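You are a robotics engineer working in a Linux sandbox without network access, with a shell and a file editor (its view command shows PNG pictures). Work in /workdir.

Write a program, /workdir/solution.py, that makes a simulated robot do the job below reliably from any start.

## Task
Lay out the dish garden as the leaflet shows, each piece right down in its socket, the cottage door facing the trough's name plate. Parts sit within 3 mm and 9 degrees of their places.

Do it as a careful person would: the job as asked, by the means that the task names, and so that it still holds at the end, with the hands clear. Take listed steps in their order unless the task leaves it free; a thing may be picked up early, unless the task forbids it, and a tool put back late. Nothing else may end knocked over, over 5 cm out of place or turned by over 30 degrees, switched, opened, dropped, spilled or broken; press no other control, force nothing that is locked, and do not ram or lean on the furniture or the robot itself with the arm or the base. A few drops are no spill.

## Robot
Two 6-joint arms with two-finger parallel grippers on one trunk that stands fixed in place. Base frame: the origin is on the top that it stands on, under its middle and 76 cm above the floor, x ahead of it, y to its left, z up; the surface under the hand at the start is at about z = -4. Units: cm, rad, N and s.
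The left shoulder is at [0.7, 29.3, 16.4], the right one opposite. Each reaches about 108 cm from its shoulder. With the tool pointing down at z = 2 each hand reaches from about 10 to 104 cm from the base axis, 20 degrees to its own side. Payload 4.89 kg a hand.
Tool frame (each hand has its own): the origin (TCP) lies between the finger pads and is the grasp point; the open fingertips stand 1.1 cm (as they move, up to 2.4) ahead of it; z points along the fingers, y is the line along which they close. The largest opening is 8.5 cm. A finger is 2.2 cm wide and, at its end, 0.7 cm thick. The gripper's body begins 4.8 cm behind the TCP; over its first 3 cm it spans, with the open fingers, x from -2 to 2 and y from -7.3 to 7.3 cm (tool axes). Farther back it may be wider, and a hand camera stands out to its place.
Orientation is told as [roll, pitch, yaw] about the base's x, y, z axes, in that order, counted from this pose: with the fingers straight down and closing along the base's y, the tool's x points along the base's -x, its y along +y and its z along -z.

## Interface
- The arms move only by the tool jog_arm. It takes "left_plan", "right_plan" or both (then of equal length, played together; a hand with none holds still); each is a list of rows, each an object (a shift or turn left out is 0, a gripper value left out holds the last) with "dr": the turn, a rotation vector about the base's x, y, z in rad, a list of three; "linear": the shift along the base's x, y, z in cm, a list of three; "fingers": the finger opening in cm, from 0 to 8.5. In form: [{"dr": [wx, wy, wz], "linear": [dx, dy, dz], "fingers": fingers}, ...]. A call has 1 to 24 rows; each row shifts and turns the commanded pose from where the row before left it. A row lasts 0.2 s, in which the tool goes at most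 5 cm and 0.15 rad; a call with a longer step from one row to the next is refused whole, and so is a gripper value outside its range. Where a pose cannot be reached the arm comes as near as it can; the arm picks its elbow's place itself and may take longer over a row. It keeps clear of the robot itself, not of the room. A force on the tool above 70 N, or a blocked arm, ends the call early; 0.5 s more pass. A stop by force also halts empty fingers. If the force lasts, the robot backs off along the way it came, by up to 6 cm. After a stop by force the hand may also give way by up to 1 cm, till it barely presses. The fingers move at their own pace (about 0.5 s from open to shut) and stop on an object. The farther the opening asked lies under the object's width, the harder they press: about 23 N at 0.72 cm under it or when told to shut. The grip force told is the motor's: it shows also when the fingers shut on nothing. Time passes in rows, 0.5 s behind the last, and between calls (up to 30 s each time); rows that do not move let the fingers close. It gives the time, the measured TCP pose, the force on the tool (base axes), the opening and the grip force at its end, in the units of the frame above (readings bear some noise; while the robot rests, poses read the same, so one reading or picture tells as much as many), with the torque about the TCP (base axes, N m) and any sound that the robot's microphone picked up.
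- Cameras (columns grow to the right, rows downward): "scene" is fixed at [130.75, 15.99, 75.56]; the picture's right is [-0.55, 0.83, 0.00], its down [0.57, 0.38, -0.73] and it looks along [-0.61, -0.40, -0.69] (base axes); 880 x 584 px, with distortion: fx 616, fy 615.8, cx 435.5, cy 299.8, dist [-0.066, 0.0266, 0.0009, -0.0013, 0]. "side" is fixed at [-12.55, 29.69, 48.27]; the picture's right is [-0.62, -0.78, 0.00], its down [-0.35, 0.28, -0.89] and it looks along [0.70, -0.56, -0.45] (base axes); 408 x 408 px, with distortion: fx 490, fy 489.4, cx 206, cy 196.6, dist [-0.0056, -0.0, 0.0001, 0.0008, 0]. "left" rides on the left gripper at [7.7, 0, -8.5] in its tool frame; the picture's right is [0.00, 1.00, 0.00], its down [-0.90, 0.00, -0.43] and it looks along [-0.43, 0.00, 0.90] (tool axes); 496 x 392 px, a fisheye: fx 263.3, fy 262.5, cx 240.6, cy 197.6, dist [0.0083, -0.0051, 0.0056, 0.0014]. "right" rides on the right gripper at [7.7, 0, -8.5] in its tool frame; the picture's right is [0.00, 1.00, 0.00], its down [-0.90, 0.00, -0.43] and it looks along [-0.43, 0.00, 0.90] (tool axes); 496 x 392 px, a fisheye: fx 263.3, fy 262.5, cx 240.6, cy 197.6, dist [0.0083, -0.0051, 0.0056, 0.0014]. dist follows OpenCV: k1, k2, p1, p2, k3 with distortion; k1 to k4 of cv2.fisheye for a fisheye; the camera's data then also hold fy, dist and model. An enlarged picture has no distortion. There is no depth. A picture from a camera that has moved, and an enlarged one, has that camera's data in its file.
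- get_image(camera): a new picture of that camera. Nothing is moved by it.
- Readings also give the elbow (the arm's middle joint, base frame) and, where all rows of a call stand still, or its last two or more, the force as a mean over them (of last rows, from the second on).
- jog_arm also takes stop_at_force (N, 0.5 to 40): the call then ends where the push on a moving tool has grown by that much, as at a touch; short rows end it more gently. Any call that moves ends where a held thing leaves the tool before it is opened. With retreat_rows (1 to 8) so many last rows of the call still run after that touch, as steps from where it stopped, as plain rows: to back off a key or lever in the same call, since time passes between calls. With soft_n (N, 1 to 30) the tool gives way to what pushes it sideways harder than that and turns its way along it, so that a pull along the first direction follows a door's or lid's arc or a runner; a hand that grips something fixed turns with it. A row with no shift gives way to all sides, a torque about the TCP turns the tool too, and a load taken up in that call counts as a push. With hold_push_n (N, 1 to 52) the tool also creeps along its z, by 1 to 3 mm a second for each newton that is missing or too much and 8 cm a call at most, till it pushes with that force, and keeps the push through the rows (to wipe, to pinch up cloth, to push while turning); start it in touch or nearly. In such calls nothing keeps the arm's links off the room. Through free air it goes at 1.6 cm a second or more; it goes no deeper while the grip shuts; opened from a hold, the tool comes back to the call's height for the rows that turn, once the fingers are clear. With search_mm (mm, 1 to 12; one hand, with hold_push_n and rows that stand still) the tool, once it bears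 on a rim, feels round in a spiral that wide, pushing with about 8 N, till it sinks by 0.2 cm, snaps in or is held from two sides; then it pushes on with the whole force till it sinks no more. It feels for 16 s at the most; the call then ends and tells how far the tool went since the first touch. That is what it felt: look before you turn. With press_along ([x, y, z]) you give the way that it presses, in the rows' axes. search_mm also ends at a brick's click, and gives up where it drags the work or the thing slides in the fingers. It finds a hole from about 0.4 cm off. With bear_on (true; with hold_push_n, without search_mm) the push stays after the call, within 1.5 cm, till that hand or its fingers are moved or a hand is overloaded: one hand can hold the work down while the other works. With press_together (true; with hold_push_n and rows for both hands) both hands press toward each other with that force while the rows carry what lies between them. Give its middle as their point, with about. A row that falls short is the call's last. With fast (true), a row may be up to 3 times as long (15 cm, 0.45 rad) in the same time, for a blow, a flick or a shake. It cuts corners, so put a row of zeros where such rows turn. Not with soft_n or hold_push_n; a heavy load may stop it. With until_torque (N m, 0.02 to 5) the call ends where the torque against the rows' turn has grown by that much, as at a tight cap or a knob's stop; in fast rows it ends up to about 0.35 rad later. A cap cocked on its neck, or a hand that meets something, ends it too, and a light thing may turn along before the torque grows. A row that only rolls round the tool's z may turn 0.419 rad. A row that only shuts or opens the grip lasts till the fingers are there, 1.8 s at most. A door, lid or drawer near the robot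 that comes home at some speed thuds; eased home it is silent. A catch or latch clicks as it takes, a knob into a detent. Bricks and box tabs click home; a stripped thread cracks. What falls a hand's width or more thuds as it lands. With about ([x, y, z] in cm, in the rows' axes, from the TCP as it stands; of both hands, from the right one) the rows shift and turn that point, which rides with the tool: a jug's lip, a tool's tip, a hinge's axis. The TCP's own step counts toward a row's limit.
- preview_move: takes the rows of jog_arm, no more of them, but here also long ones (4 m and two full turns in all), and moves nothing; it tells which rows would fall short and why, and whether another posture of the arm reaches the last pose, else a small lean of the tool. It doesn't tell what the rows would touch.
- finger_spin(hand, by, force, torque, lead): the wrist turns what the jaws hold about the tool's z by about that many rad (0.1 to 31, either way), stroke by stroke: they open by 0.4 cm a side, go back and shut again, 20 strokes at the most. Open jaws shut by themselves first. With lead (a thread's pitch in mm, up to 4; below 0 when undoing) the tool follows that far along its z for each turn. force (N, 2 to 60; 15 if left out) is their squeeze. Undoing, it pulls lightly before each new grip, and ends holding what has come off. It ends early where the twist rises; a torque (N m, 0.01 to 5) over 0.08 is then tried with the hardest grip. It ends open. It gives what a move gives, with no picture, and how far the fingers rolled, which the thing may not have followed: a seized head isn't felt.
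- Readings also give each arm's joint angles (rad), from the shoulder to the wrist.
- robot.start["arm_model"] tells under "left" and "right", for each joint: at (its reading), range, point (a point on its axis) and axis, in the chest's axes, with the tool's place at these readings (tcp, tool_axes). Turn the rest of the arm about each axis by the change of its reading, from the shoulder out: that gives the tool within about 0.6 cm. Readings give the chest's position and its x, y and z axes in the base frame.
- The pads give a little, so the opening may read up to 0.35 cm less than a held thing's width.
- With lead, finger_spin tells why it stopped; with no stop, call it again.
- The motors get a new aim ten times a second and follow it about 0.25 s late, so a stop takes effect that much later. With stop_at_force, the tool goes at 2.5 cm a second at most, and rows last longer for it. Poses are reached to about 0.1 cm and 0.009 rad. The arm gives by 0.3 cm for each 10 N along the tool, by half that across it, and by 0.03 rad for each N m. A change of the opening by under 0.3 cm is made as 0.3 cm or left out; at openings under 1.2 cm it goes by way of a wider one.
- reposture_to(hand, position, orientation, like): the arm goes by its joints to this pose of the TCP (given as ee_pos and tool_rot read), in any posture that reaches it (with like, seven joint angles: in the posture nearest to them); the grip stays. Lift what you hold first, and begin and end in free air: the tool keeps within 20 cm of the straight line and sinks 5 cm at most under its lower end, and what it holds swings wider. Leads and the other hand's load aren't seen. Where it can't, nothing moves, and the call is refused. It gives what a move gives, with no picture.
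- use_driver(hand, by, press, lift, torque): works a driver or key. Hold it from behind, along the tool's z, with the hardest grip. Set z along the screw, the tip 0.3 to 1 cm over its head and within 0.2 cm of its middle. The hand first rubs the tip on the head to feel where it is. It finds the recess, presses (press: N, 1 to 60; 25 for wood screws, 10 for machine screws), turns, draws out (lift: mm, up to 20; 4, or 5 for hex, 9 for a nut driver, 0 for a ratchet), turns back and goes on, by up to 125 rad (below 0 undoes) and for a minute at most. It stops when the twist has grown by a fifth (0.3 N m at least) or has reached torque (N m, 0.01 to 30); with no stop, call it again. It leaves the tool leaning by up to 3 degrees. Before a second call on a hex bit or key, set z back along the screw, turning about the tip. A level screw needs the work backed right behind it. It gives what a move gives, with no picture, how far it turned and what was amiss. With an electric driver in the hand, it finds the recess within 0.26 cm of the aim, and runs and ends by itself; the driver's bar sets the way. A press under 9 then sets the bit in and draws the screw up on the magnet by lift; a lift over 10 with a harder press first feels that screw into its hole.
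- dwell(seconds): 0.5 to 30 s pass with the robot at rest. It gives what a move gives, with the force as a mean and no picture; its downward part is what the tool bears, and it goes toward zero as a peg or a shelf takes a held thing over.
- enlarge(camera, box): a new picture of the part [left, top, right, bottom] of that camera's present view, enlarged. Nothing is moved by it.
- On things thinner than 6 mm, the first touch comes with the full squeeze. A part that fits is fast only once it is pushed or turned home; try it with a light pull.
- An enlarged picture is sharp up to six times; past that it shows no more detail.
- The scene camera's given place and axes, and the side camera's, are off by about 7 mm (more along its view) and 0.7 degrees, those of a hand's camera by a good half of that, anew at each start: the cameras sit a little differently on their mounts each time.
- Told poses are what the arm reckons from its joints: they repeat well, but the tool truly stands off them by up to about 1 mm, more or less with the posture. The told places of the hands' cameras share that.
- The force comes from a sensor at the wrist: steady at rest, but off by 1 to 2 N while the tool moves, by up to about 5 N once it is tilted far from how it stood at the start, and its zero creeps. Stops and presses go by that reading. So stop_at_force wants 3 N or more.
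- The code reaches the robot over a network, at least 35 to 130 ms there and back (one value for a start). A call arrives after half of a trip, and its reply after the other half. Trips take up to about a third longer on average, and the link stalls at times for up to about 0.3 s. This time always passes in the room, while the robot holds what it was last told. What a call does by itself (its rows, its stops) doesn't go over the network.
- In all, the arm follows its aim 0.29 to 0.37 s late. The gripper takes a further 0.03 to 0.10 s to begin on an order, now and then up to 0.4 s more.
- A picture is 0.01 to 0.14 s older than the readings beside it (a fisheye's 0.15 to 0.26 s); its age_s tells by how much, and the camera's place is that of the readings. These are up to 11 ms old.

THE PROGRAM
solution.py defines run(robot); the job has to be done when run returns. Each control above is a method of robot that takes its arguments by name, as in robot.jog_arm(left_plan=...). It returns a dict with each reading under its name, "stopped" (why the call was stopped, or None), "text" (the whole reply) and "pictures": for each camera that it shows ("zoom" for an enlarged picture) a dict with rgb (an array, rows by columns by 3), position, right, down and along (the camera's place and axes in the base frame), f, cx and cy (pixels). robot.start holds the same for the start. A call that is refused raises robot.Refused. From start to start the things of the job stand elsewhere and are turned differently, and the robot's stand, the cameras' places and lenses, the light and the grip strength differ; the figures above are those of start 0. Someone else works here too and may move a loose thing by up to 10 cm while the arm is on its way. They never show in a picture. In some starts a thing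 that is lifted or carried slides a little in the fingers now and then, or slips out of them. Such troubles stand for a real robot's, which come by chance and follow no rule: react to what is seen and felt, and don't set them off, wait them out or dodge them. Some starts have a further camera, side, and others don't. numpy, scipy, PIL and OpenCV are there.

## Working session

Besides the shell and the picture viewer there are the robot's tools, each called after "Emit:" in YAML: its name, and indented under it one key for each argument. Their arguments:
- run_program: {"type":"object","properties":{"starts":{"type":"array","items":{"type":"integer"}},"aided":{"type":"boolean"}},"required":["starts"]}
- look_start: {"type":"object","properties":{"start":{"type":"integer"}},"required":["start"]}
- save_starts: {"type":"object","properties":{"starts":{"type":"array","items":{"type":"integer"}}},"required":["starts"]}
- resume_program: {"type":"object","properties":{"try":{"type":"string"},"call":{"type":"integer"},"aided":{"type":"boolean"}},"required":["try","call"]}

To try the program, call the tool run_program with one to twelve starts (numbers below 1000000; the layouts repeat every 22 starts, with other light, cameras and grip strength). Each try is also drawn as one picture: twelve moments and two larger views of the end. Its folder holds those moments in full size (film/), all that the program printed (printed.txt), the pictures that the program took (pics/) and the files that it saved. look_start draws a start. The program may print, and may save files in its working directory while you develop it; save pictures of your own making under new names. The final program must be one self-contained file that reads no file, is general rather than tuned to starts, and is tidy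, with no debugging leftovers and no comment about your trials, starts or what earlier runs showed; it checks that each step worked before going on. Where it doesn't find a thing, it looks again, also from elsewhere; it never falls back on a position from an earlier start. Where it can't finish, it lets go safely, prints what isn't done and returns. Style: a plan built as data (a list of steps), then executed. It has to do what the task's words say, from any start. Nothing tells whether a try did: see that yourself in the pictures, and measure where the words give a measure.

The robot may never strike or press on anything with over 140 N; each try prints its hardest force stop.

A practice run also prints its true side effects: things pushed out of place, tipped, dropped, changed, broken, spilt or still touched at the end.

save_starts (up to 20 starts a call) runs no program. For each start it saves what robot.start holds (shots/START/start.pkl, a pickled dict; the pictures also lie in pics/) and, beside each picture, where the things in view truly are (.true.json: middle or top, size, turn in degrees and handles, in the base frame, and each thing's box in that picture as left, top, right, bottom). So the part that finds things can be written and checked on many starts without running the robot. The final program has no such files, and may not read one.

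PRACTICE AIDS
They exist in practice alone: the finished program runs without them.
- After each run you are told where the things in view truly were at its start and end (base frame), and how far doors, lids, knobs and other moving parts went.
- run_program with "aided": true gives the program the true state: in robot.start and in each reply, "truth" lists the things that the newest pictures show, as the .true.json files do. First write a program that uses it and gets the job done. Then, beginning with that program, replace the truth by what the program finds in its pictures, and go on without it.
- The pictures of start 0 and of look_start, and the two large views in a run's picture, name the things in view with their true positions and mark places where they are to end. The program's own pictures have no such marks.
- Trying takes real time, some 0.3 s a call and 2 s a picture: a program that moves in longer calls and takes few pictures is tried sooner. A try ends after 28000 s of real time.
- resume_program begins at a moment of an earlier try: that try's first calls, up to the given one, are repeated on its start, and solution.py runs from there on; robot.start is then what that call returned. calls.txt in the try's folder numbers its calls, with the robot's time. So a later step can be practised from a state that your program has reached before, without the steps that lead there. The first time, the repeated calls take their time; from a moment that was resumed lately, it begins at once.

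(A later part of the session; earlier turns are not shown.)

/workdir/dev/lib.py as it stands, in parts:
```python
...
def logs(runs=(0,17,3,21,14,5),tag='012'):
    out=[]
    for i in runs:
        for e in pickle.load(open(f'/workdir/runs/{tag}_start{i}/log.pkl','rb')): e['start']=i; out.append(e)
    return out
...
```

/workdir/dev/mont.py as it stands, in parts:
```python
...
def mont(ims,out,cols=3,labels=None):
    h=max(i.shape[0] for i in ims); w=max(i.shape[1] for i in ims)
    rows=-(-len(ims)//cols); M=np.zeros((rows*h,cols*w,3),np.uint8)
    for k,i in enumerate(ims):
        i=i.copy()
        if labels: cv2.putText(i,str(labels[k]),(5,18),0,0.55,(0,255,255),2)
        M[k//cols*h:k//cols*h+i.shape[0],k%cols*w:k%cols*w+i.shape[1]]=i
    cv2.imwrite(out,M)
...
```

```bash
cd /workdir; cat dev/lib.py dev/base.py dev/rig0.py dev/collect.py dev/fittrough.py dev/col0.py dev/cal0.py dev/boot.py
```

```text
import glob,os,sys
os.environ.setdefault('OPENBLAS_NUM_THREADS','1')
for _f in sorted(glob.glob('/workdir/src/[a-z]_*.py')): exec(compile(open(_f).read(),_f,'exec'))
import pickle,json,time
sys.path.insert(0,'/workdir/dev')
from mont import mont
np.set_printoptions(precision=2,suppress=True,linewidth=160)
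def start(i): return pickle.load(open(f'/workdir/shots/{i}/start.pkl','rb'))
def truth(i):
    T={}
    for f in glob.glob(f'/workdir/shots/{i}/pics/000_*.true.json'):
        for th in json.load(open(f))['things']: T[(th['name'],tuple(th['centre']))]=th
    return list(T.values())
def stand(i):
    f=[t['centre'] for t in truth(i) if t['name']=='picket fence']; f=np.mean(f,0); return np.round(f[:2]-[40.5,-20.95])
def logs(runs=(0,17,3,21,14,5),tag='012'):
    out=[]
    for i in runs:
        for e in pickle.load(open(f'/workdir/runs/{tag}_start{i}/log.pkl','rb')): e['start']=i; out.append(e)
    return out
if 'PAINT_NAMES' not in globals():
    PAINT_NAMES='stone plaster recess blue amber brick flue clay white red yellow water timber soil deck rail panes bore slate straw lime pink teal rim moss'.split()
    def fitting_paints(view,paints,a,b): return 1.0
def draw(view,items,scale=1,reach=None):
    im=cv2.resize(view.rgb[...,::-1],None,fx=scale,fy=scale,interpolation=cv2.INTER_AREA if scale<1 else cv2.INTER_CUBIC).copy()
    for sh,fr in items:
        e=visible_edges(sh,fr,view,0.08)
        for p in e.pixels: cv2.circle(im,tuple(np.round(((p+.5)*scale-.5)*8).astype(int)),6,(0,255,0),-1,cv2.LINE_AA,3)
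    return im
TNAME={'plug echeveria':'echeveria','plug nerve plant':'nerve plant','plug fern':'fern','cottage':'cottage','cottage roof':'cottage roof','cottage chimney':'chimney','straw beehive':'beehive','garden bridge':'bridge','wishing well':'well','red':'red toadstool','yellow':'yellow toadstool','picket fence':'fence','lantern post':'lantern post','lantern firebox':'firebox','lantern roof':'lantern roof'}
import numpy as np, time, pickle, cv2
from scipy.spatial.transform import Rotation as Rot
R0=np.diag([-1.,1,-1])
def rv(v): return Rot.from_rotvec(v).as_matrix()
def toolR(yaw=0,tilt=0,tdir=None):
    """yaw in deg; tilt deg: fingers lean toward azimuth tdir (default: yaw)"""
    if tdir is None: tdir=yaw
    a=np.radians(tdir); ax=np.array([np.sin(a),-np.cos(a),0])
    return rv(ax*np.radians(tilt))@rv([0,0,np.radians(yaw)])@R0
class B:
    def __init__(s,robot): s.r=robot; s.last=robot.start; s.log=[]
    def pose(s,h): return np.array(s.last[h+'_ee_pos']),Rot.from_euler('xyz',s.last[h+'_tool_rot']).as_matrix()@R0
    def go(s,h,p=None,R=None,fingers=None,step=4.5,**kw):
        p0,Ra=s.pose(h)
        d=np.zeros(3) if p is None else np.array(p,float)-p0
        w=np.zeros(3) if R is None else Rot.from_matrix(R@Ra.T).as_rotvec()
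        n=int(max(1,np.ceil(np.linalg.norm(d)/step),np.ceil(np.linalg.norm(w)/0.14)))
        row={'linear':list(d/n),'dr':list(w/n)}
        if fingers is not None: row['fingers']=fingers
        while n>0:
            s.last=s.r.jog_arm(**{h+'_plan':[row]*min(n,24)},**kw); n-=24
            if s.last['stopped']: print('STOP',s.last['stopped']); break
        print(h,s.last[h+'_ee_pos'],s.last[h+'_tool_rot'],s.last[h+'_joint angles'],s.last[h+'_elbow'],s.last[h+'_force'],s.last[h+'_opening'])
        return s.last
    def pic(s,h):
        r=s.r.get_image(camera=h); p=r['pictures'][h]; s.log.append((h,None,{k:v for k,v in s.last.items() if k!='pictures'},p)); return p
    def zoom(s,h,box):
        r=s.r.enlarge(camera=h,box=[int(b) for b in box]); p=r['pictures']['zoom']; s.log.append((h,box,{k:v for k,v in s.last.items() if k!='pictures'},p)); return p
    def save(s): pickle.dump(s.log,open('log.pkl','wb'))
def proj(c,P):
    P=np.asarray(P,float)-c['position']; X=np.stack([P@c['right'],P@c['down'],P@c['along']],-1)
    x,y=X[...,0]/X[...,2],X[...,1]/X[...,2]
    m=c.get('model')
    if m=='fisheye':
        r=np.hypot(X[...,0],X[...,1]); t=np.arctan2(r,X[...,2]); k=c['dist']; td=t*(1+k[0]*t**2+k[1]*t**4+k[2]*t**6+k[3]*t**8); x,y=X[...,0]/r*td,X[...,1]/r*td
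    elif m=='radial':
        k=c['dist']; r2=x*x+y*y; g=1+k[0]*r2+k[1]*r2*r2
        x,y=x*g+2*k[2]*x*y+k[3]*(r2+2*x*x),y*g+k[2]*(r2+2*y*y)+2*k[3]*x*y
    return np.stack([c['f']*x+c['cx'],c.get('fy',c['f'])*y+c['cy']],-1)
def ray(c,uv):
    uv=np.asarray(uv,float).reshape(-1,1,2); K=np.array([[c['f'],0,c['cx']],[0,c.get('fy',c['f']),c['cy']],[0,0,1]])
    m=c.get('model')
    if m=='fisheye': n=cv2.fisheye.undistortPoints(uv,K,np.array(c['dist'],float))
    else: n=cv2.undistortPoints(uv,K,np.array(c.get('dist',[0,0,0,0,0]),float))
    n=n.reshape(-1,2); d=n[:,:1]*np.array(c['right'])+n[:,1:]*np.array(c['down'])+np.array(c['along'])
    return d/np.linalg.norm(d,axis=1,keepdims=True)
def onz(c,uv,z):
    d=ray(c,uv); o=np.array(c['position']); return o+d*((z-o[2])/d[:,2:])
def tri(obs):
    A=np.zeros((3,3)); b=np.zeros(3)
    for c,uv in obs:
        d=ray(c,uv)[0]; M=np.eye(3)-np.outer(d,d); A+=M; b+=M@np.array(c['position'])
    P=np.linalg.solve(A,b); return P,[np.round(proj(c,P)-uv,1) for c,uv in obs]
def load(f):
    import json
    c=json.load(open(f+'.json')); c={k:(np.array(v) if isinstance(v,list) else v) for k,v in c.items()}; c['rgb']=cv2.imread(f+'.png')[...,::-1].copy(); return c
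class Rig0:
    def __init__(s,robot,space):
        s.robot,s.space=robot,space; s.log=[]; s.out=open('out.txt','w'); s.take(robot.start); s.t0=time.time(); s.aim={h:s.tool(h) for h in SIDES}
    def say(s,*a): print(*a,file=s.out,flush=True)
    def take(s,r):
        s.last=r
        for h in SIDES: s.space.postures[h]=np.delete(r[h+'_joint angles'],2)
        s.odd=[(k,r[k]) for k in r if 'leant' in k or 'out of reach' in k]
        if r['stopped'] or s.odd: s.say('STOP',r['stopped'],s.odd,s.space.postures); print('STOP',r['stopped'])
        return r
    def tool(s,h): return pose(s.last[h+'_ee_pos'],Rotation.from_euler('xyz',s.last[h+'_tool_rot']).as_matrix()@TOOL_DOWN)
    def follow(s,h,path,slow=1.0,fingers=None,settle=1):
        rows=[]; at=s.aim[h]
        for a,b in zip(path,path[1:]):
            n=max(2,int(joint_distance(a,b)/0.5)); q=np.linspace(a,b,n); T=tool_at(h,q)
            room=s.space.travel_room(h,q); pace=np.clip(0.4+room/4,0.4,1)*slow
            cost=np.maximum(np.linalg.norm(np.diff(T[:,:3,3],axis=0),axis=1)/4.6,np.linalg.norm(turn_of(T[1:,:3,:3]@np.swapaxes(T[:-1,:3,:3],1,2)),axis=1)/0.135)/pace[1:]
            cum=np.r_[0,np.cumsum(cost)]; m=int(np.ceil(cum[-1]))
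            for t in tool_at(h,a+np.interp(np.linspace(0,cum[-1],m+1)[1:],cum,np.linspace(0,1,n))[:,None]*(b-a)):
                rows.append({'linear':(t[:3,3]-at[:3,3]).tolist(),'dr':turn_of(t[:3,:3]@at[:3,:3].T).tolist()}); at=t
            rows+=[{}]*settle
        if fingers is not None: rows[0]['fingers']=fingers
        for k in range(0,len(rows),24):
            r=s.take(s.robot.jog_arm(**{h+'_plan':[x or {'linear':[0,0,0]} for x in rows[k:k+24]]}))
            if r['stopped'] or s.odd: s.aim[h]=s.tool(h); return False
        s.aim[h]=at
        s.say(h,len(rows),'rows; q err',(s.space.postures[h]-path[-1]).round(3),'pos err',(s.tool(h)[:3,3]-at[:3,3]).round(2),'rot err',turn_of(s.tool(h)[:3,:3]@at[:3,:3].T).round(3),'t',s.last['clock'],round(time.time()-s.t0))
        return True
    def goto(s,h,q,**k):
        p=s.space.route(h,q)
        if p is None: s.say('no route',h,q); return False
        return s.follow(h,p,**k)
    def pic(s,h,box=None,tag=None):
        if box is None: r=s.robot.get_image(camera=h); p=r['pictures'][h]
        else: r=s.robot.enlarge(camera=h,box=[int(b) for b in box]); p=r['pictures']['zoom']
        s.log.append(dict(cam=h,box=box,tag=tag,pic=p,state={k:v for k,v in s.last.items() if k not in('pictures','text','truth')})); return p
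    def save(s): pickle.dump(s.log,open('log.pkl','wb'))
def proj(c,P):
    P=np.asarray(P,float)-c['position']; V=np.stack([P@c['right'],P@c['down'],P@c['along']],-1)
    x,y=V[...,0]/V[...,2],V[...,1]/V[...,2]
    if c.get('model')=='fisheye':
        r=np.hypot(V[...,0],V[...,1]); t=np.arctan2(r,V[...,2]); x,y=V[...,0]/r*t,V[...,1]/r*t
    elif c.get('model')=='radial':
        k=c['dist']; r2=x*x+y*y; g=1+k[0]*r2+k[1]*r2*r2; x,y=x*g,y*g
    return np.stack([c['f']*x+c['cx'],c['f']*y+c['cy']],-1)
def direction(az,el): return np.array([np.cos(az*DEG)*np.cos(el*DEG),np.sin(az*DEG)*np.cos(el*DEG),np.sin(el*DEG)])
def run(robot):
    things=robot.start['truth']
    things=things['things'] if isinstance(things,dict) else things
    f=np.mean([t['centre'] for t in things if t['name']=='picket fence'],0)[:2]-[40.5,-20.95]
    sp=Space(pose([*(f+[79.4,-18.9]),0])); g=Rig0(robot,sp); C=sp.trough[:3,3]
    sc=robot.start['pictures']['scene']
    park={'left':joints_for('left',pose([45,40,22],spin(-.5*Z)@TOOL_DOWN))[0][0],'right':joints_for('right',pose([100,-25,22],spin(-.8*Y)@TOOL_DOWN))[0][0]}
    g.goto('left',park['left'],fingers=5.0)
    for x in(-45,-17,12):
        uv=proj(sc,[C+[x+a,b,c] for a in(-18,18) for b in(-26,22) for c in(-4,3)])
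        g.pic('scene',[*np.maximum(uv.min(0),0),*np.minimum(uv.max(0),[879,583])],('tile',x))
    for t in things:
        u,v=proj(sc,t['centre'])
        if 74<u<806 and 49<v<535: g.pic('scene',[u-73,v-48,u+73,v+48],t)
    lift=sp.postures['right'][1]
    if lift<-0.08:
        for k in sorted(range(len(ELBOW_GATE)),key=lambda k:abs(ELBOW_GATE[k,1]-lift)):
            p=sp.route('right',ELBOW_GATE[k],effort=30)
            if p: break
        if not g.follow('right',p+list(ELBOW_GATE[k+1:]),slow=0.8,fingers=5.0): g.save(); return
    def view(h,P,d,dist,half,tag):
        for n,q in enumerate(viewing_postures(sp,h,np.array(P,float),d,dist)):
            p=sp.route(h,q,effort=100)
            if p:
                if not g.follow(h,p,settle=2):
                    if g.last['stopped']: raise RuntimeError('stop')
                    return False
                c=robot.start['pictures'][h].copy(); T=g.tool(h)@CAMERA_IN_TOOL
                c.update(position=T[:3,3],right=T[:3,0],down=T[:3,1],along=T[:3,2])
                u,v=proj(c,P); g.pic(h,[max(u-half,0),max(v-half,0),min(u+half,495),min(v+half,391)],tag); return True
            if n>2: break
        g.say('no view',h,P); return False
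    try:
        for az,el in((180,80),(90,55),(0,70),(150,45)): view('right',C,direction(az,el),32,125,'trough')
        for t in things:
            if t['centre'][0]>f[0]+80:
                for az,el in((180,65),(110,35)): view('right',t['centre'],direction(az,el),21,48,t)
        g.goto('right',park['right'])
        for az,el in((150,80),(90,50),(180,50),(30,60)): view('left',C,direction(az,el),32,125,'trough')
        for az,el in((90,75),(60,28)):
            for t in sorted(things,key=lambda t:t['centre'][0]*(1 if el<50 else -1)):
                if t['centre'][0]<=f[0]+80: view('left',t['centre'],direction(az,el),21,48,t)
    except RuntimeError: pass
    g.save()
from boot import *
exec(open('/workdir/dev/models.py').read())
L=logs(); cal=pickle.load(open('/workdir/dev/cal0.pkl','rb'))
O=np.array([79.8,-19.3,0])
C=dict(ech=(69.005,-24.828,1.24),nerve=(73.808,-24.734,1.24),fern=(81.772,-24.764,1.24),hive=(69.229,-19.26,.54),b0=(74.623,-18.039,.35),b1=(79.386,-18.075,.35),red=(90.782,-17.869,.39),post=(69.711,-13.439,.54),yel=(74.201,-13.077,.39),f0=(81.617,-12.676,.35),f1=(85.598,-12.686,.35),f2=(87.781,-12.686,.35),f3=(91.79,-12.684,.35))
Q=dict(cot=(88.472,-23.753,2.36,1.86),well=(84.493,-17.565,1.36,1.36))
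p0={}
for n,c in {**C,**Q}.items():
    p0[n+'x']=c[0]-O[0]; p0[n+'y']=c[1]-O[1]; p0[n+'r']=c[2]
    if n in Q: p0[n+'s']=c[3]
p0.update(w=.29,z=.65)
def f(p):
    d=vars(p); out=[]
    for n in C: out+=[lathe('rim',[(d[n+'r']+p.w,p.z-.1),(d[n+'r']+p.w,p.z)],(d[n+'x'],d[n+'y'])),lathe('moss',[(d[n+'r'],p.z-.1),(d[n+'r'],p.z+.003)],(d[n+'x'],d[n+'y']))]
    for n in Q: out+=[stack('rim',[(d[n+'r']+p.w,d[n+'s']+p.w,z) for z in(p.z-.1,p.z)],(d[n+'x'],d[n+'y'])),stack('moss',[(d[n+'r'],d[n+'s'],z) for z in(p.z-.1,p.z+.003)],(d[n+'x'],d[n+'y']))]
    return out+[cuboid('moss',(-13,13),(-8.6,8.6),(-2,p.z-.005))]
import lib
def fp(view,paints,a,b):
    rim=PAINT_NAMES.index('rim'); s=np.where(paints[:,0]==rim,1,np.where(paints[:,1]==rim,-1,0))[:,None]
    return 1.0*((a[...,0]-b[...,0])*s>15)
lib.fitting_paints=fp
views=[]
for e in L:
    if e['tag']=='trough': v=View.of(e['cam'],e['pic']); v.mount=cal[e['start'],e['cam']]; v.key=(e['start'],e['cam']); v.T=pose(O+[*stand(e['start']),0]); views.append(v)
keys=sorted({v.key for v in views}); names=list(p0); th0=np.array([p0[k] for k in names]); th=th0.copy(); n=len(th)
mount=np.array([np.r_[cal[k][:3,3],turn_of(cal[k][:3,:3])] for k in keys]); ex=np.zeros((len(views),6)); intr=np.zeros((len(keys),3))
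F0=[(v.focal,v.centre.copy()) for v in views]
FREE=len(sys.argv)>1
def setv(k,m,e,i):
    v=views[k]; v.mount=pose(m[:3],spin(m[3:]))@pose(e[:3],spin(e[3:])); v.focal=F0[k][0]*(1+i[0]); v.centre=F0[k][1]+i[1:]
for reach in(.3,.15,.1):
    sh=Shape(f(NS(**dict(zip(names,th))))); D=[]
    for j in range(n):
        t2=th.copy(); t2[j]+=1e-3; D.append((np.vstack([q.corners for q in f(NS(**dict(zip(names,t2))))])-sh.corners)/1e-3)
    D=np.array(D); N=n+9*len(keys)+6*len(views); H=np.zeros((N,N)); g=np.zeros(N); rms=[]
    for k,v in enumerate(views):
        c=keys.index(v.key); setv(k,mount[c],ex[k],intr[c]); e=visible_edges(sh,v.T,v,.25); m=match_edges(v,e,reach)
        dp=D[:,sh.ends[e.edges,0]]*(1-e.shares[:,None])+D[:,sh.ends[e.edges,1]]*e.shares[:,None]
        r=misses(v,v.T,m); J=[(misses(v,v.T,m,m.points+d*1e-3)-r)/1e-3 for d in dp]
        for j in range(15):
            d=np.zeros(15); d[j]=1e-4; setv(k,mount[c]+d[:6],ex[k]+d[9:],intr[c]+d[6:9]); J.append((misses(v,v.T,m)-r)/1e-4)
        J=np.array(J); w=m.weights/(1+(r/(reach/3))**2)/.03**2; idx=np.r_[:n,n+9*c+np.arange(9),n+9*len(keys)+6*k+np.arange(6)]
        H[np.ix_(idx,idx)]+=(J*w)@J.T; g[idx]+=(J*w)@r; rms.append(np.sqrt((w*r*r).sum()/w.sum()))
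    x=np.r_[th-th0,np.c_[mount,intr].ravel(),ex.ravel()]
    sg=np.r_[np.full(n,.3),np.tile([.3,.3,.6,.006,.006,.006,.02 if FREE else 1e-5,1e-3,1e-3],len(keys)),np.tile([.04]*3+[.001]*3,len(views))]
    d=-np.linalg.solve(H+np.diag(sg**-2.),g+x/sg**2); th+=d[:n]; mi=d[n:n+9*len(keys)].reshape(-1,9); mount+=mi[:,:6]; intr+=mi[:,6:]; ex+=d[n+9*len(keys):].reshape(-1,6)
    print(reach,np.mean(rms))
np.set_printoptions(precision=3)
print(', '.join(f'{k}={v:.2f}' for k,v in zip(names,th)))
for k,m,i in zip(keys,mount,intr): print(k,m,i)
print('ex std',ex.std(0))
if not FREE: pickle.dump({k:pose(c[:3],spin(c[3:])) for k,c in zip(keys,mount)},open('/workdir/dev/cal1.pkl','wb'))
from lib import *
L=logs(); cal=pickle.load(open('/workdir/dev/cal0.pkl','rb')); R=pickle.load(open('/workdir/dev/dims.pkl','rb'))
S={}; rng=np.random.default_rng(0)
for tn,(p,fits) in R.items():
    sh=Shape(PARTS[TNAME[tn]])
    for k,fr,ex in fits:
        e=L[k]; v=View.of(e['cam'],e['pic']); v.mount=cal[e['start'],e['cam']]
        px=np.stack(np.meshgrid(np.arange(2,496,4),np.arange(2,496,4)),-1); rays=v.rays(px.reshape(-1,2))
        d,part=sh.cast(carry(inv(fr),v.eye[:3,3]),rays@fr[:3,:3]); lab=np.where(part<0,-1,sh.paints[part]).reshape(px.shape[:2])
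        C=colours_of(cv2.blur(v.rgb,(3,3)).astype(np.float32))[2::4,2::4]
        for l in np.unique(lab):
            m=cv2.erode((lab==l).astype(np.uint8),np.ones((3,3) if l>=0 else(7,7)))>0
            if m.sum()>5: c=C[m]; S.setdefault('bg' if l<0 else PAINT_NAMES[l],[]).append((e['start'],e['cam'],TNAME[tn],c[rng.integers(len(c),size=200)]))
pickle.dump(S,open('/workdir/dev/col0.pkl','wb'))
def plot(names,size=520):
    im=np.full((size,size,3),255,np.uint8)
    def xy(c): return np.c_[(c[:,1]+2)/4.2*size,(1.2-c[:,2])/4*size].astype(int).clip(0,size-1)
    for g in np.arange(-2,2.1,.5): p=xy(np.array([[0,g,g]]))[0]; im[:,p[0]]=200 if g else 120; im[p[1]]=200 if g else 120
    for n in names:
        c=np.vstack([s[3] for s in S[n]]); p=xy(c); g=c[:,0]-(c[:,1]+c[:,2])/3
        rgb=np.exp(np.c_[g+c[:,2],g,g+c[:,1]]).clip(0,255); im[p[:,1],p[:,0]]=rgb
        cv2.putText(im,n,tuple(xy(np.median(c,0)[None])[0].tolist()),0,.5,(255,0,0),1)
    return im
mont([plot(x) for x in(['bg'],['stone','brick','lime','teal','yellow','blue'],['plaster','red','straw','pink','water'],['white','rail','amber'],['slate','timber','clay'],['recess','soil','panes'])],'/workdir/v/a.png',3)
for n,s in S.items():
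    c=np.vstack([x[3] for x in s]); print(f'{n:8}',np.median(c,0),c.std(0))
# ring centres by blob fitting, bundle adjustment of hand cameras and socket places
from lib import *
exec(open('/workdir/dev/models.py').read())
from base import proj,ray,onz
L=logs(); names=list(SOCK); P0=np.array([[SOCK[n][0]+.38,SOCK[n][1]-.42,0.6] for n in names]); RO=[1.55,1.55,1.55,.84,.67,.67,.71,.84,.71,.67,.67,.67,.67,2.73,1.88]
obs=[]
for k,e in enumerate(L):
    if e['tag']!='trough': continue
    c=e['pic']; st=np.r_[stand(e['start']),0]; im=c['rgb'].astype(np.float32)
    # rectify
    S=20; xs=np.arange(62,97,1/S)+st[0]; ys=np.arange(-32,-6,1/S)+st[1]
    G=np.stack([*np.meshgrid(xs,ys),np.full((len(ys),len(xs)),.6)],-1); uv=proj(c,G).astype(np.float32)
    R=cv2.remap(im,uv[...,0],uv[...,1],cv2.INTER_LINEAR)
    m=((R[...,0]>R[...,1]*0.98)&(R[...,2]>R[...,1]*.5)&(R[...,0]>70)).astype(np.uint8)
    cs,h=cv2.findContours(m,cv2.RETR_CCOMP,cv2.CHAIN_APPROX_NONE)
    for cn,hh in zip(cs,h[0]):
        a=cv2.contourArea(cn)/S/S
        if hh[3]>=0 or hh[2]<0 or not .6<a<30: continue
        M=cv2.moments(cn); p=np.array([xs[0]+M['m10']/M['m00']/S,ys[0]+M['m01']/M['m00']/S,.6])
        d=np.linalg.norm(P0+st-p,axis=1)+10*(abs(np.sqrt(a/np.pi)/RO-1)>.12); j=d.argmin()
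        inner=cv2.contourArea(cs[hh[2]])/S/S
        if d[j]<1.5: obs.append((k,j,proj(c,p),a,inner,cv2.minAreaRect(cn)[1]))
print(len(obs))
keys=sorted({(L[o[0]]['start'],L[o[0]]['cam']) for o in obs})
def eye(c): return pose(c['position'],Rotation.from_matrix(np.c_[c['right'],c['down'],c['along']]).as_matrix())
E_=np.array([eye(L[o[0]]['pic']) for o in obs]); K=np.array([keys.index((L[o[0]]['start'],L[o[0]]['cam'])) for o in obs]); J=np.array([o[1] for o in obs])
UV=np.array([o[2] for o in obs]); F=np.array([[L[o[0]]['pic'][x] for x in('f','cx','cy')] for o in obs]); ST=np.array([np.r_[stand(L[o[0]]['start']),0] for o in obs])
def res(x,full=False):
    P=np.c_[x[:30].reshape(15,2),np.full(15,x[30])]; cal=x[33:].reshape(-1,6)
    T=E_@pose(cal[:,:3],spin(cal[:,3:]))[K]; V=(inv(T)@np.c_[P[J]+ST,np.ones(len(J))][...,None])[:,:3,0]
    r=(V[:,:2]/V[:,2:]*F[:,:1]+F[:,1:]+x[31:33]-UV)*V[:,2:]/F[:,:1]
    if full: return r
    return np.r_[r.ravel()/.05,(cal/[.25,.25,.5,.005,.005,.005]).ravel(),x[31:33]/1]
x=least_squares(res,np.r_[P0[:,:2].ravel(),.6,0,0,np.zeros(6*len(keys))],loss='soft_l1').x
for th in(.3,.15):
    good=np.linalg.norm(res(x,True),axis=1)<th; obs=[o for o,g in zip(obs,good) if g]; E_,K,J,UV,F,ST=[a[good] for a in(E_,K,J,UV,F,ST)]; x=least_squares(res,x).x; print(len(obs))
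r=res(x,True); print('rms',r.std(0),'z',x[30],x[31:33])
np.set_printoptions(precision=3)
for j,n in enumerate(names):
    o=[o for o in obs if o[1]==j]; print(n,x[2*j:2*j+2],len(o),'r out',np.sqrt(np.median([a[3] for a in o])/np.pi).round(2),'in',np.sqrt(np.median([a[4] for a in o])/np.pi).round(2),np.median([sorted(a[5]) for a in o],0)/20)
for k,c in zip(keys,x[33:].reshape(-1,6)): print(k,c)
V=np.array([o[0] for o in obs])
print('per view mean',np.array([np.linalg.norm(r[V==v].mean(0)) for v in np.unique(V)]),'\nwithin',np.array([r[V==v].std(0).max() for v in np.unique(V)]))
pickle.dump({k:pose(c[:3],spin(c[3:])) for k,c in zip(keys,x[33:].reshape(-1,6))},open('/workdir/dev/cal0.pkl','wb'))
from lib import *
from types import SimpleNamespace as NS
exec(open('/workdir/dev/models.py').read(),globals())
```

View /workdir/start0/pics/000_scene.png

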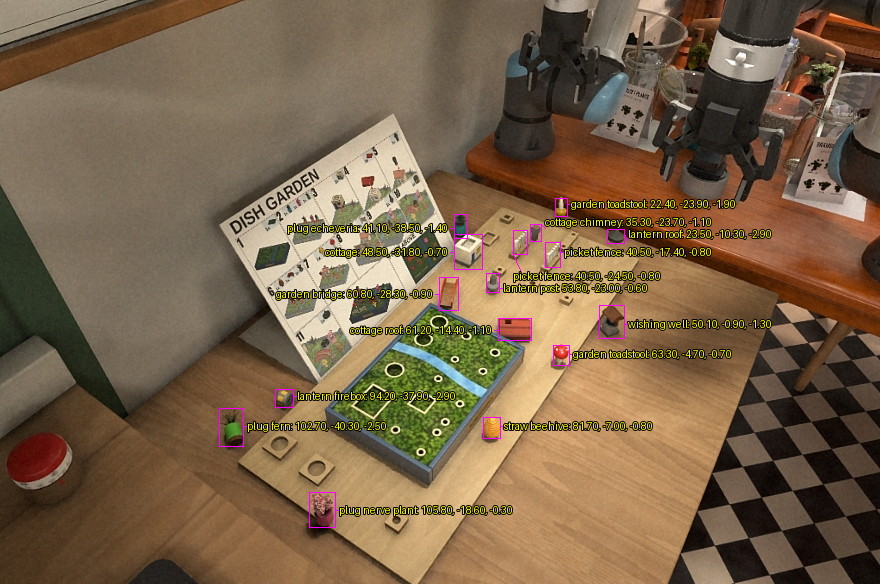

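```bash
cd /workdir; ls runs/012_start0 runs/012_start0/pics | head -60; ls shots/0 shots/0/pics; cat shots/0/pics/*scene*.true.json | head -80; ls v
```

```text
runs/012_start0:
calls.txt
film
film.png
log.pkl
out.txt
pics
printed.txt
solution.py

runs/012_start0/pics:
000_left.json
000_left.png
000_right.json
000_right.png
000_scene.json
000_scene.png
000_side.json
000_side.png
002_zoom.json
002_zoom.png
003_zoom.json
003_zoom.png
004_zoom.json
004_zoom.png
005_zoom.json
005_zoom.png
006_zoom.json
006_zoom.png
007_zoom.json
007_zoom.png
008_zoom.json
008_zoom.png
009_zoom.json
009_zoom.png
010_zoom.json
010_zoom.png
011_zoom.json
011_zoom.png
012_zoom.json
012_zoom.png
013_zoom.json
013_zoom.png
014_zoom.json
014_zoom.png
015_zoom.json
015_zoom.png
016_zoom.json
016_zoom.png
017_zoom.json
017_zoom.png
018_zoom.json
018_zoom.png
019_zoom.json
019_zoom.png
021_zoom.json
021_zoom.png
029_zoom.json
029_zoom.png
033_zoom.json
shots/0:
pics
start.pkl

shots/0/pics:
000_left.json
000_left.png
000_left.true.json
000_right.json
000_right.png
000_right.true.json
000_scene.json
000_scene.png
000_scene.true.json
000_side.json
000_side.png
000_side.true.json
{"time_s": 0.0, "things": [{"name": "cottage", "centre": [48.5, -31.8, -0.7], "size": [4.6, 3.6, 4.2], "yaw": -180.0, "tilt": 0, "foot_top_z": [-2.8, 1.4], "box": [454, 234, 482, 269]}, {"name": "cottage roof", "centre": [61.2, -14.4, -1.1], "size": [5.4, 4.4, 3.3], "yaw": -57.0, "tilt": 0, "foot_top_z": [-2.8, 0.5], "box": [498, 318, 531, 340]}, {"name": "cottage chimney", "centre": [35.3, -23.7, -1.1], "size": [1.4, 1.4, 3.4], "yaw": -9.0, "tilt": 0, "foot_top_z": [-2.8, 0.6], "box": [530, 224, 541, 241]}, {"name": "plug fern", "centre": [102.7, -40.3, -2.5], "size": [3.7, 3.3, 5.9], "yaw": -37.0, "tilt": 85, "foot_top_z": [-5.3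, 0.2], "box": [219, 408, 243, 446]}, {"name": "garden toadstool", "centre": [63.3, -4.7, -0.7], "size": [2.5, 2.5, 4.2], "yaw": 103.0, "tilt": 0, "foot_top_z": [-2.8, 1.5], "box": [553, 345, 569, 365]}, {"name": "picket fence", "centre": [40.5, -24.5, -0.8], "size": [4.6, 0.6, 4.0], "yaw": -180.0, "tilt": 0, "foot_top_z": [-2.8, 1.2], "box": [513, 230, 527, 254]}, {"name": "wishing well", "centre": [50.1, -0.9, -1.3], "size": [3.0, 2.6, 5.3], "yaw": -122.0, "tilt": 0, "foot_top_z": [-4.0, 1.3], "box": [599, 305, 624, 338]}, {"name": "plug nerve plant", "centre": [105.8, -18.6, -0.3], "size": [3.3, 3.3, 4.9], "yaw": 171.0, "tilt": 0, "foot_top_z": [-2.8, 2.1], "box": [309, 492, 335, 527]}, {"name": "lantern post", "centre": [53.8, -23.0, -0.6], "size": [2.4, 2.4, 4.3], "yaw": -140.0, "tilt": 0, "foot_top_z": [-2.8, 1.5], "box": [486, 273, 499, 292]}, {"name": "picket fence", "centre": [40.5, -17.4, -0.8], "size": [4.6, 0.6, 4.0], "yaw": 180.0, "tilt": 0, "foot_top_z": [-2.8, 1.2], "box": [545, 242, 560, 267]}, {"name": "garden bridge", "centre": [60.8, -28.3, -0.9], "size": [6.2, 2.4, 3.8], "yaw": 23.0, "tilt": 0, "foot_top_z": [-2.8, 1.0], "box": [439, 277, 458, 310]}, {"name": "lantern firebox", "centre": [94.2, -37.9, -2.9], "size": [2.3, 2.3, 2.4], "yaw": -175.0, "tilt": 90, "foot_top_z": [-4.4, -1.3], "box": [275, 389, 293, 407]}, {"name": "garden toadstool", "centre": [22.4, -23.9, -1.9], "size": [2.5, 2.5, 4.2], "yaw": 147.0, "tilt": 163, "foot_top_z": [-4.4, 0.5], "box": [555, 198, 567, 216]}, {"name": "plug echeveria", "centre": [41.1, -38.5, -1.4], "size": [2.9, 2.6, 5.2], "yaw": -36.0, "tilt": 0, "foot_top_z": [-4.0, 1.2], "box": [454, 214, 467, 238]}, {"name": "lantern roof", "centre": [23.5, -10.3, -2.9], "size": [3.4, 3.4, 2.2], "yaw": 147.0, "tilt": 0, "foot_top_z":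 [-4.0, -1.8], "box": [607, 229, 624, 243]}, {"name": "straw beehive", "centre": [81.7, -7.0, -0.8], "size": [2.6, 2.6, 4.1], "yaw": -170.0, "tilt": 0, "foot_top_z": [-2.8, 1.3], "box": [483, 417, 500, 438]}]}a.png
b.png
c.png
m0.png
m12.png
m18.png
m6.png
```

```bash
cd /workdir/dev; cat mont.py; cat > t10.py <<'E'
from lib import *
L=logs()
ims=[e['pic']['rgb'][...,::-1].copy() for e in L if e['tag']=='trough' and e['start']==0]
print(len(ims),[i.shape for i in ims])
mont(ims[:6],'/workdir/v/a.png',3)
ims=[e['pic']['rgb'][...,::-1].copy() for e in L if isinstance(e['tag'],tuple) and e['start']==0]
print([i.shape for i in ims])
mont(ims,'/workdir/v/b.png',2)
E
python t10.py
```

```text
import sys,cv2,numpy as np,os
def mont(ims,out,cols=3,labels=None):
    h=max(i.shape[0] for i in ims); w=max(i.shape[1] for i in ims)
    rows=-(-len(ims)//cols); M=np.zeros((rows*h,cols*w,3),np.uint8)
    for k,i in enumerate(ims):
        i=i.copy()
        if labels: cv2.putText(i,str(labels[k]),(5,18),0,0.55,(0,255,255),2)
        M[k//cols*h:k//cols*h+i.shape[0],k%cols*w:k%cols*w+i.shape[1]]=i
    cv2.imwrite(out,M)
if __name__=='__main__':
    fs=sys.argv[3:]; mont([cv2.imread(f) for f in fs],sys.argv[1],int(sys.argv[2]),[os.path.basename(f)[:-4] for f in fs])
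8 [(496, 496, 3), (496, 496, 3), (496, 496, 3), (496, 496, 3), (496, 496, 3), (496, 496, 3), (496, 496, 3), (496, 496, 3)]
[(580, 880, 3), (580, 880, 3), (580, 880, 3)]
```

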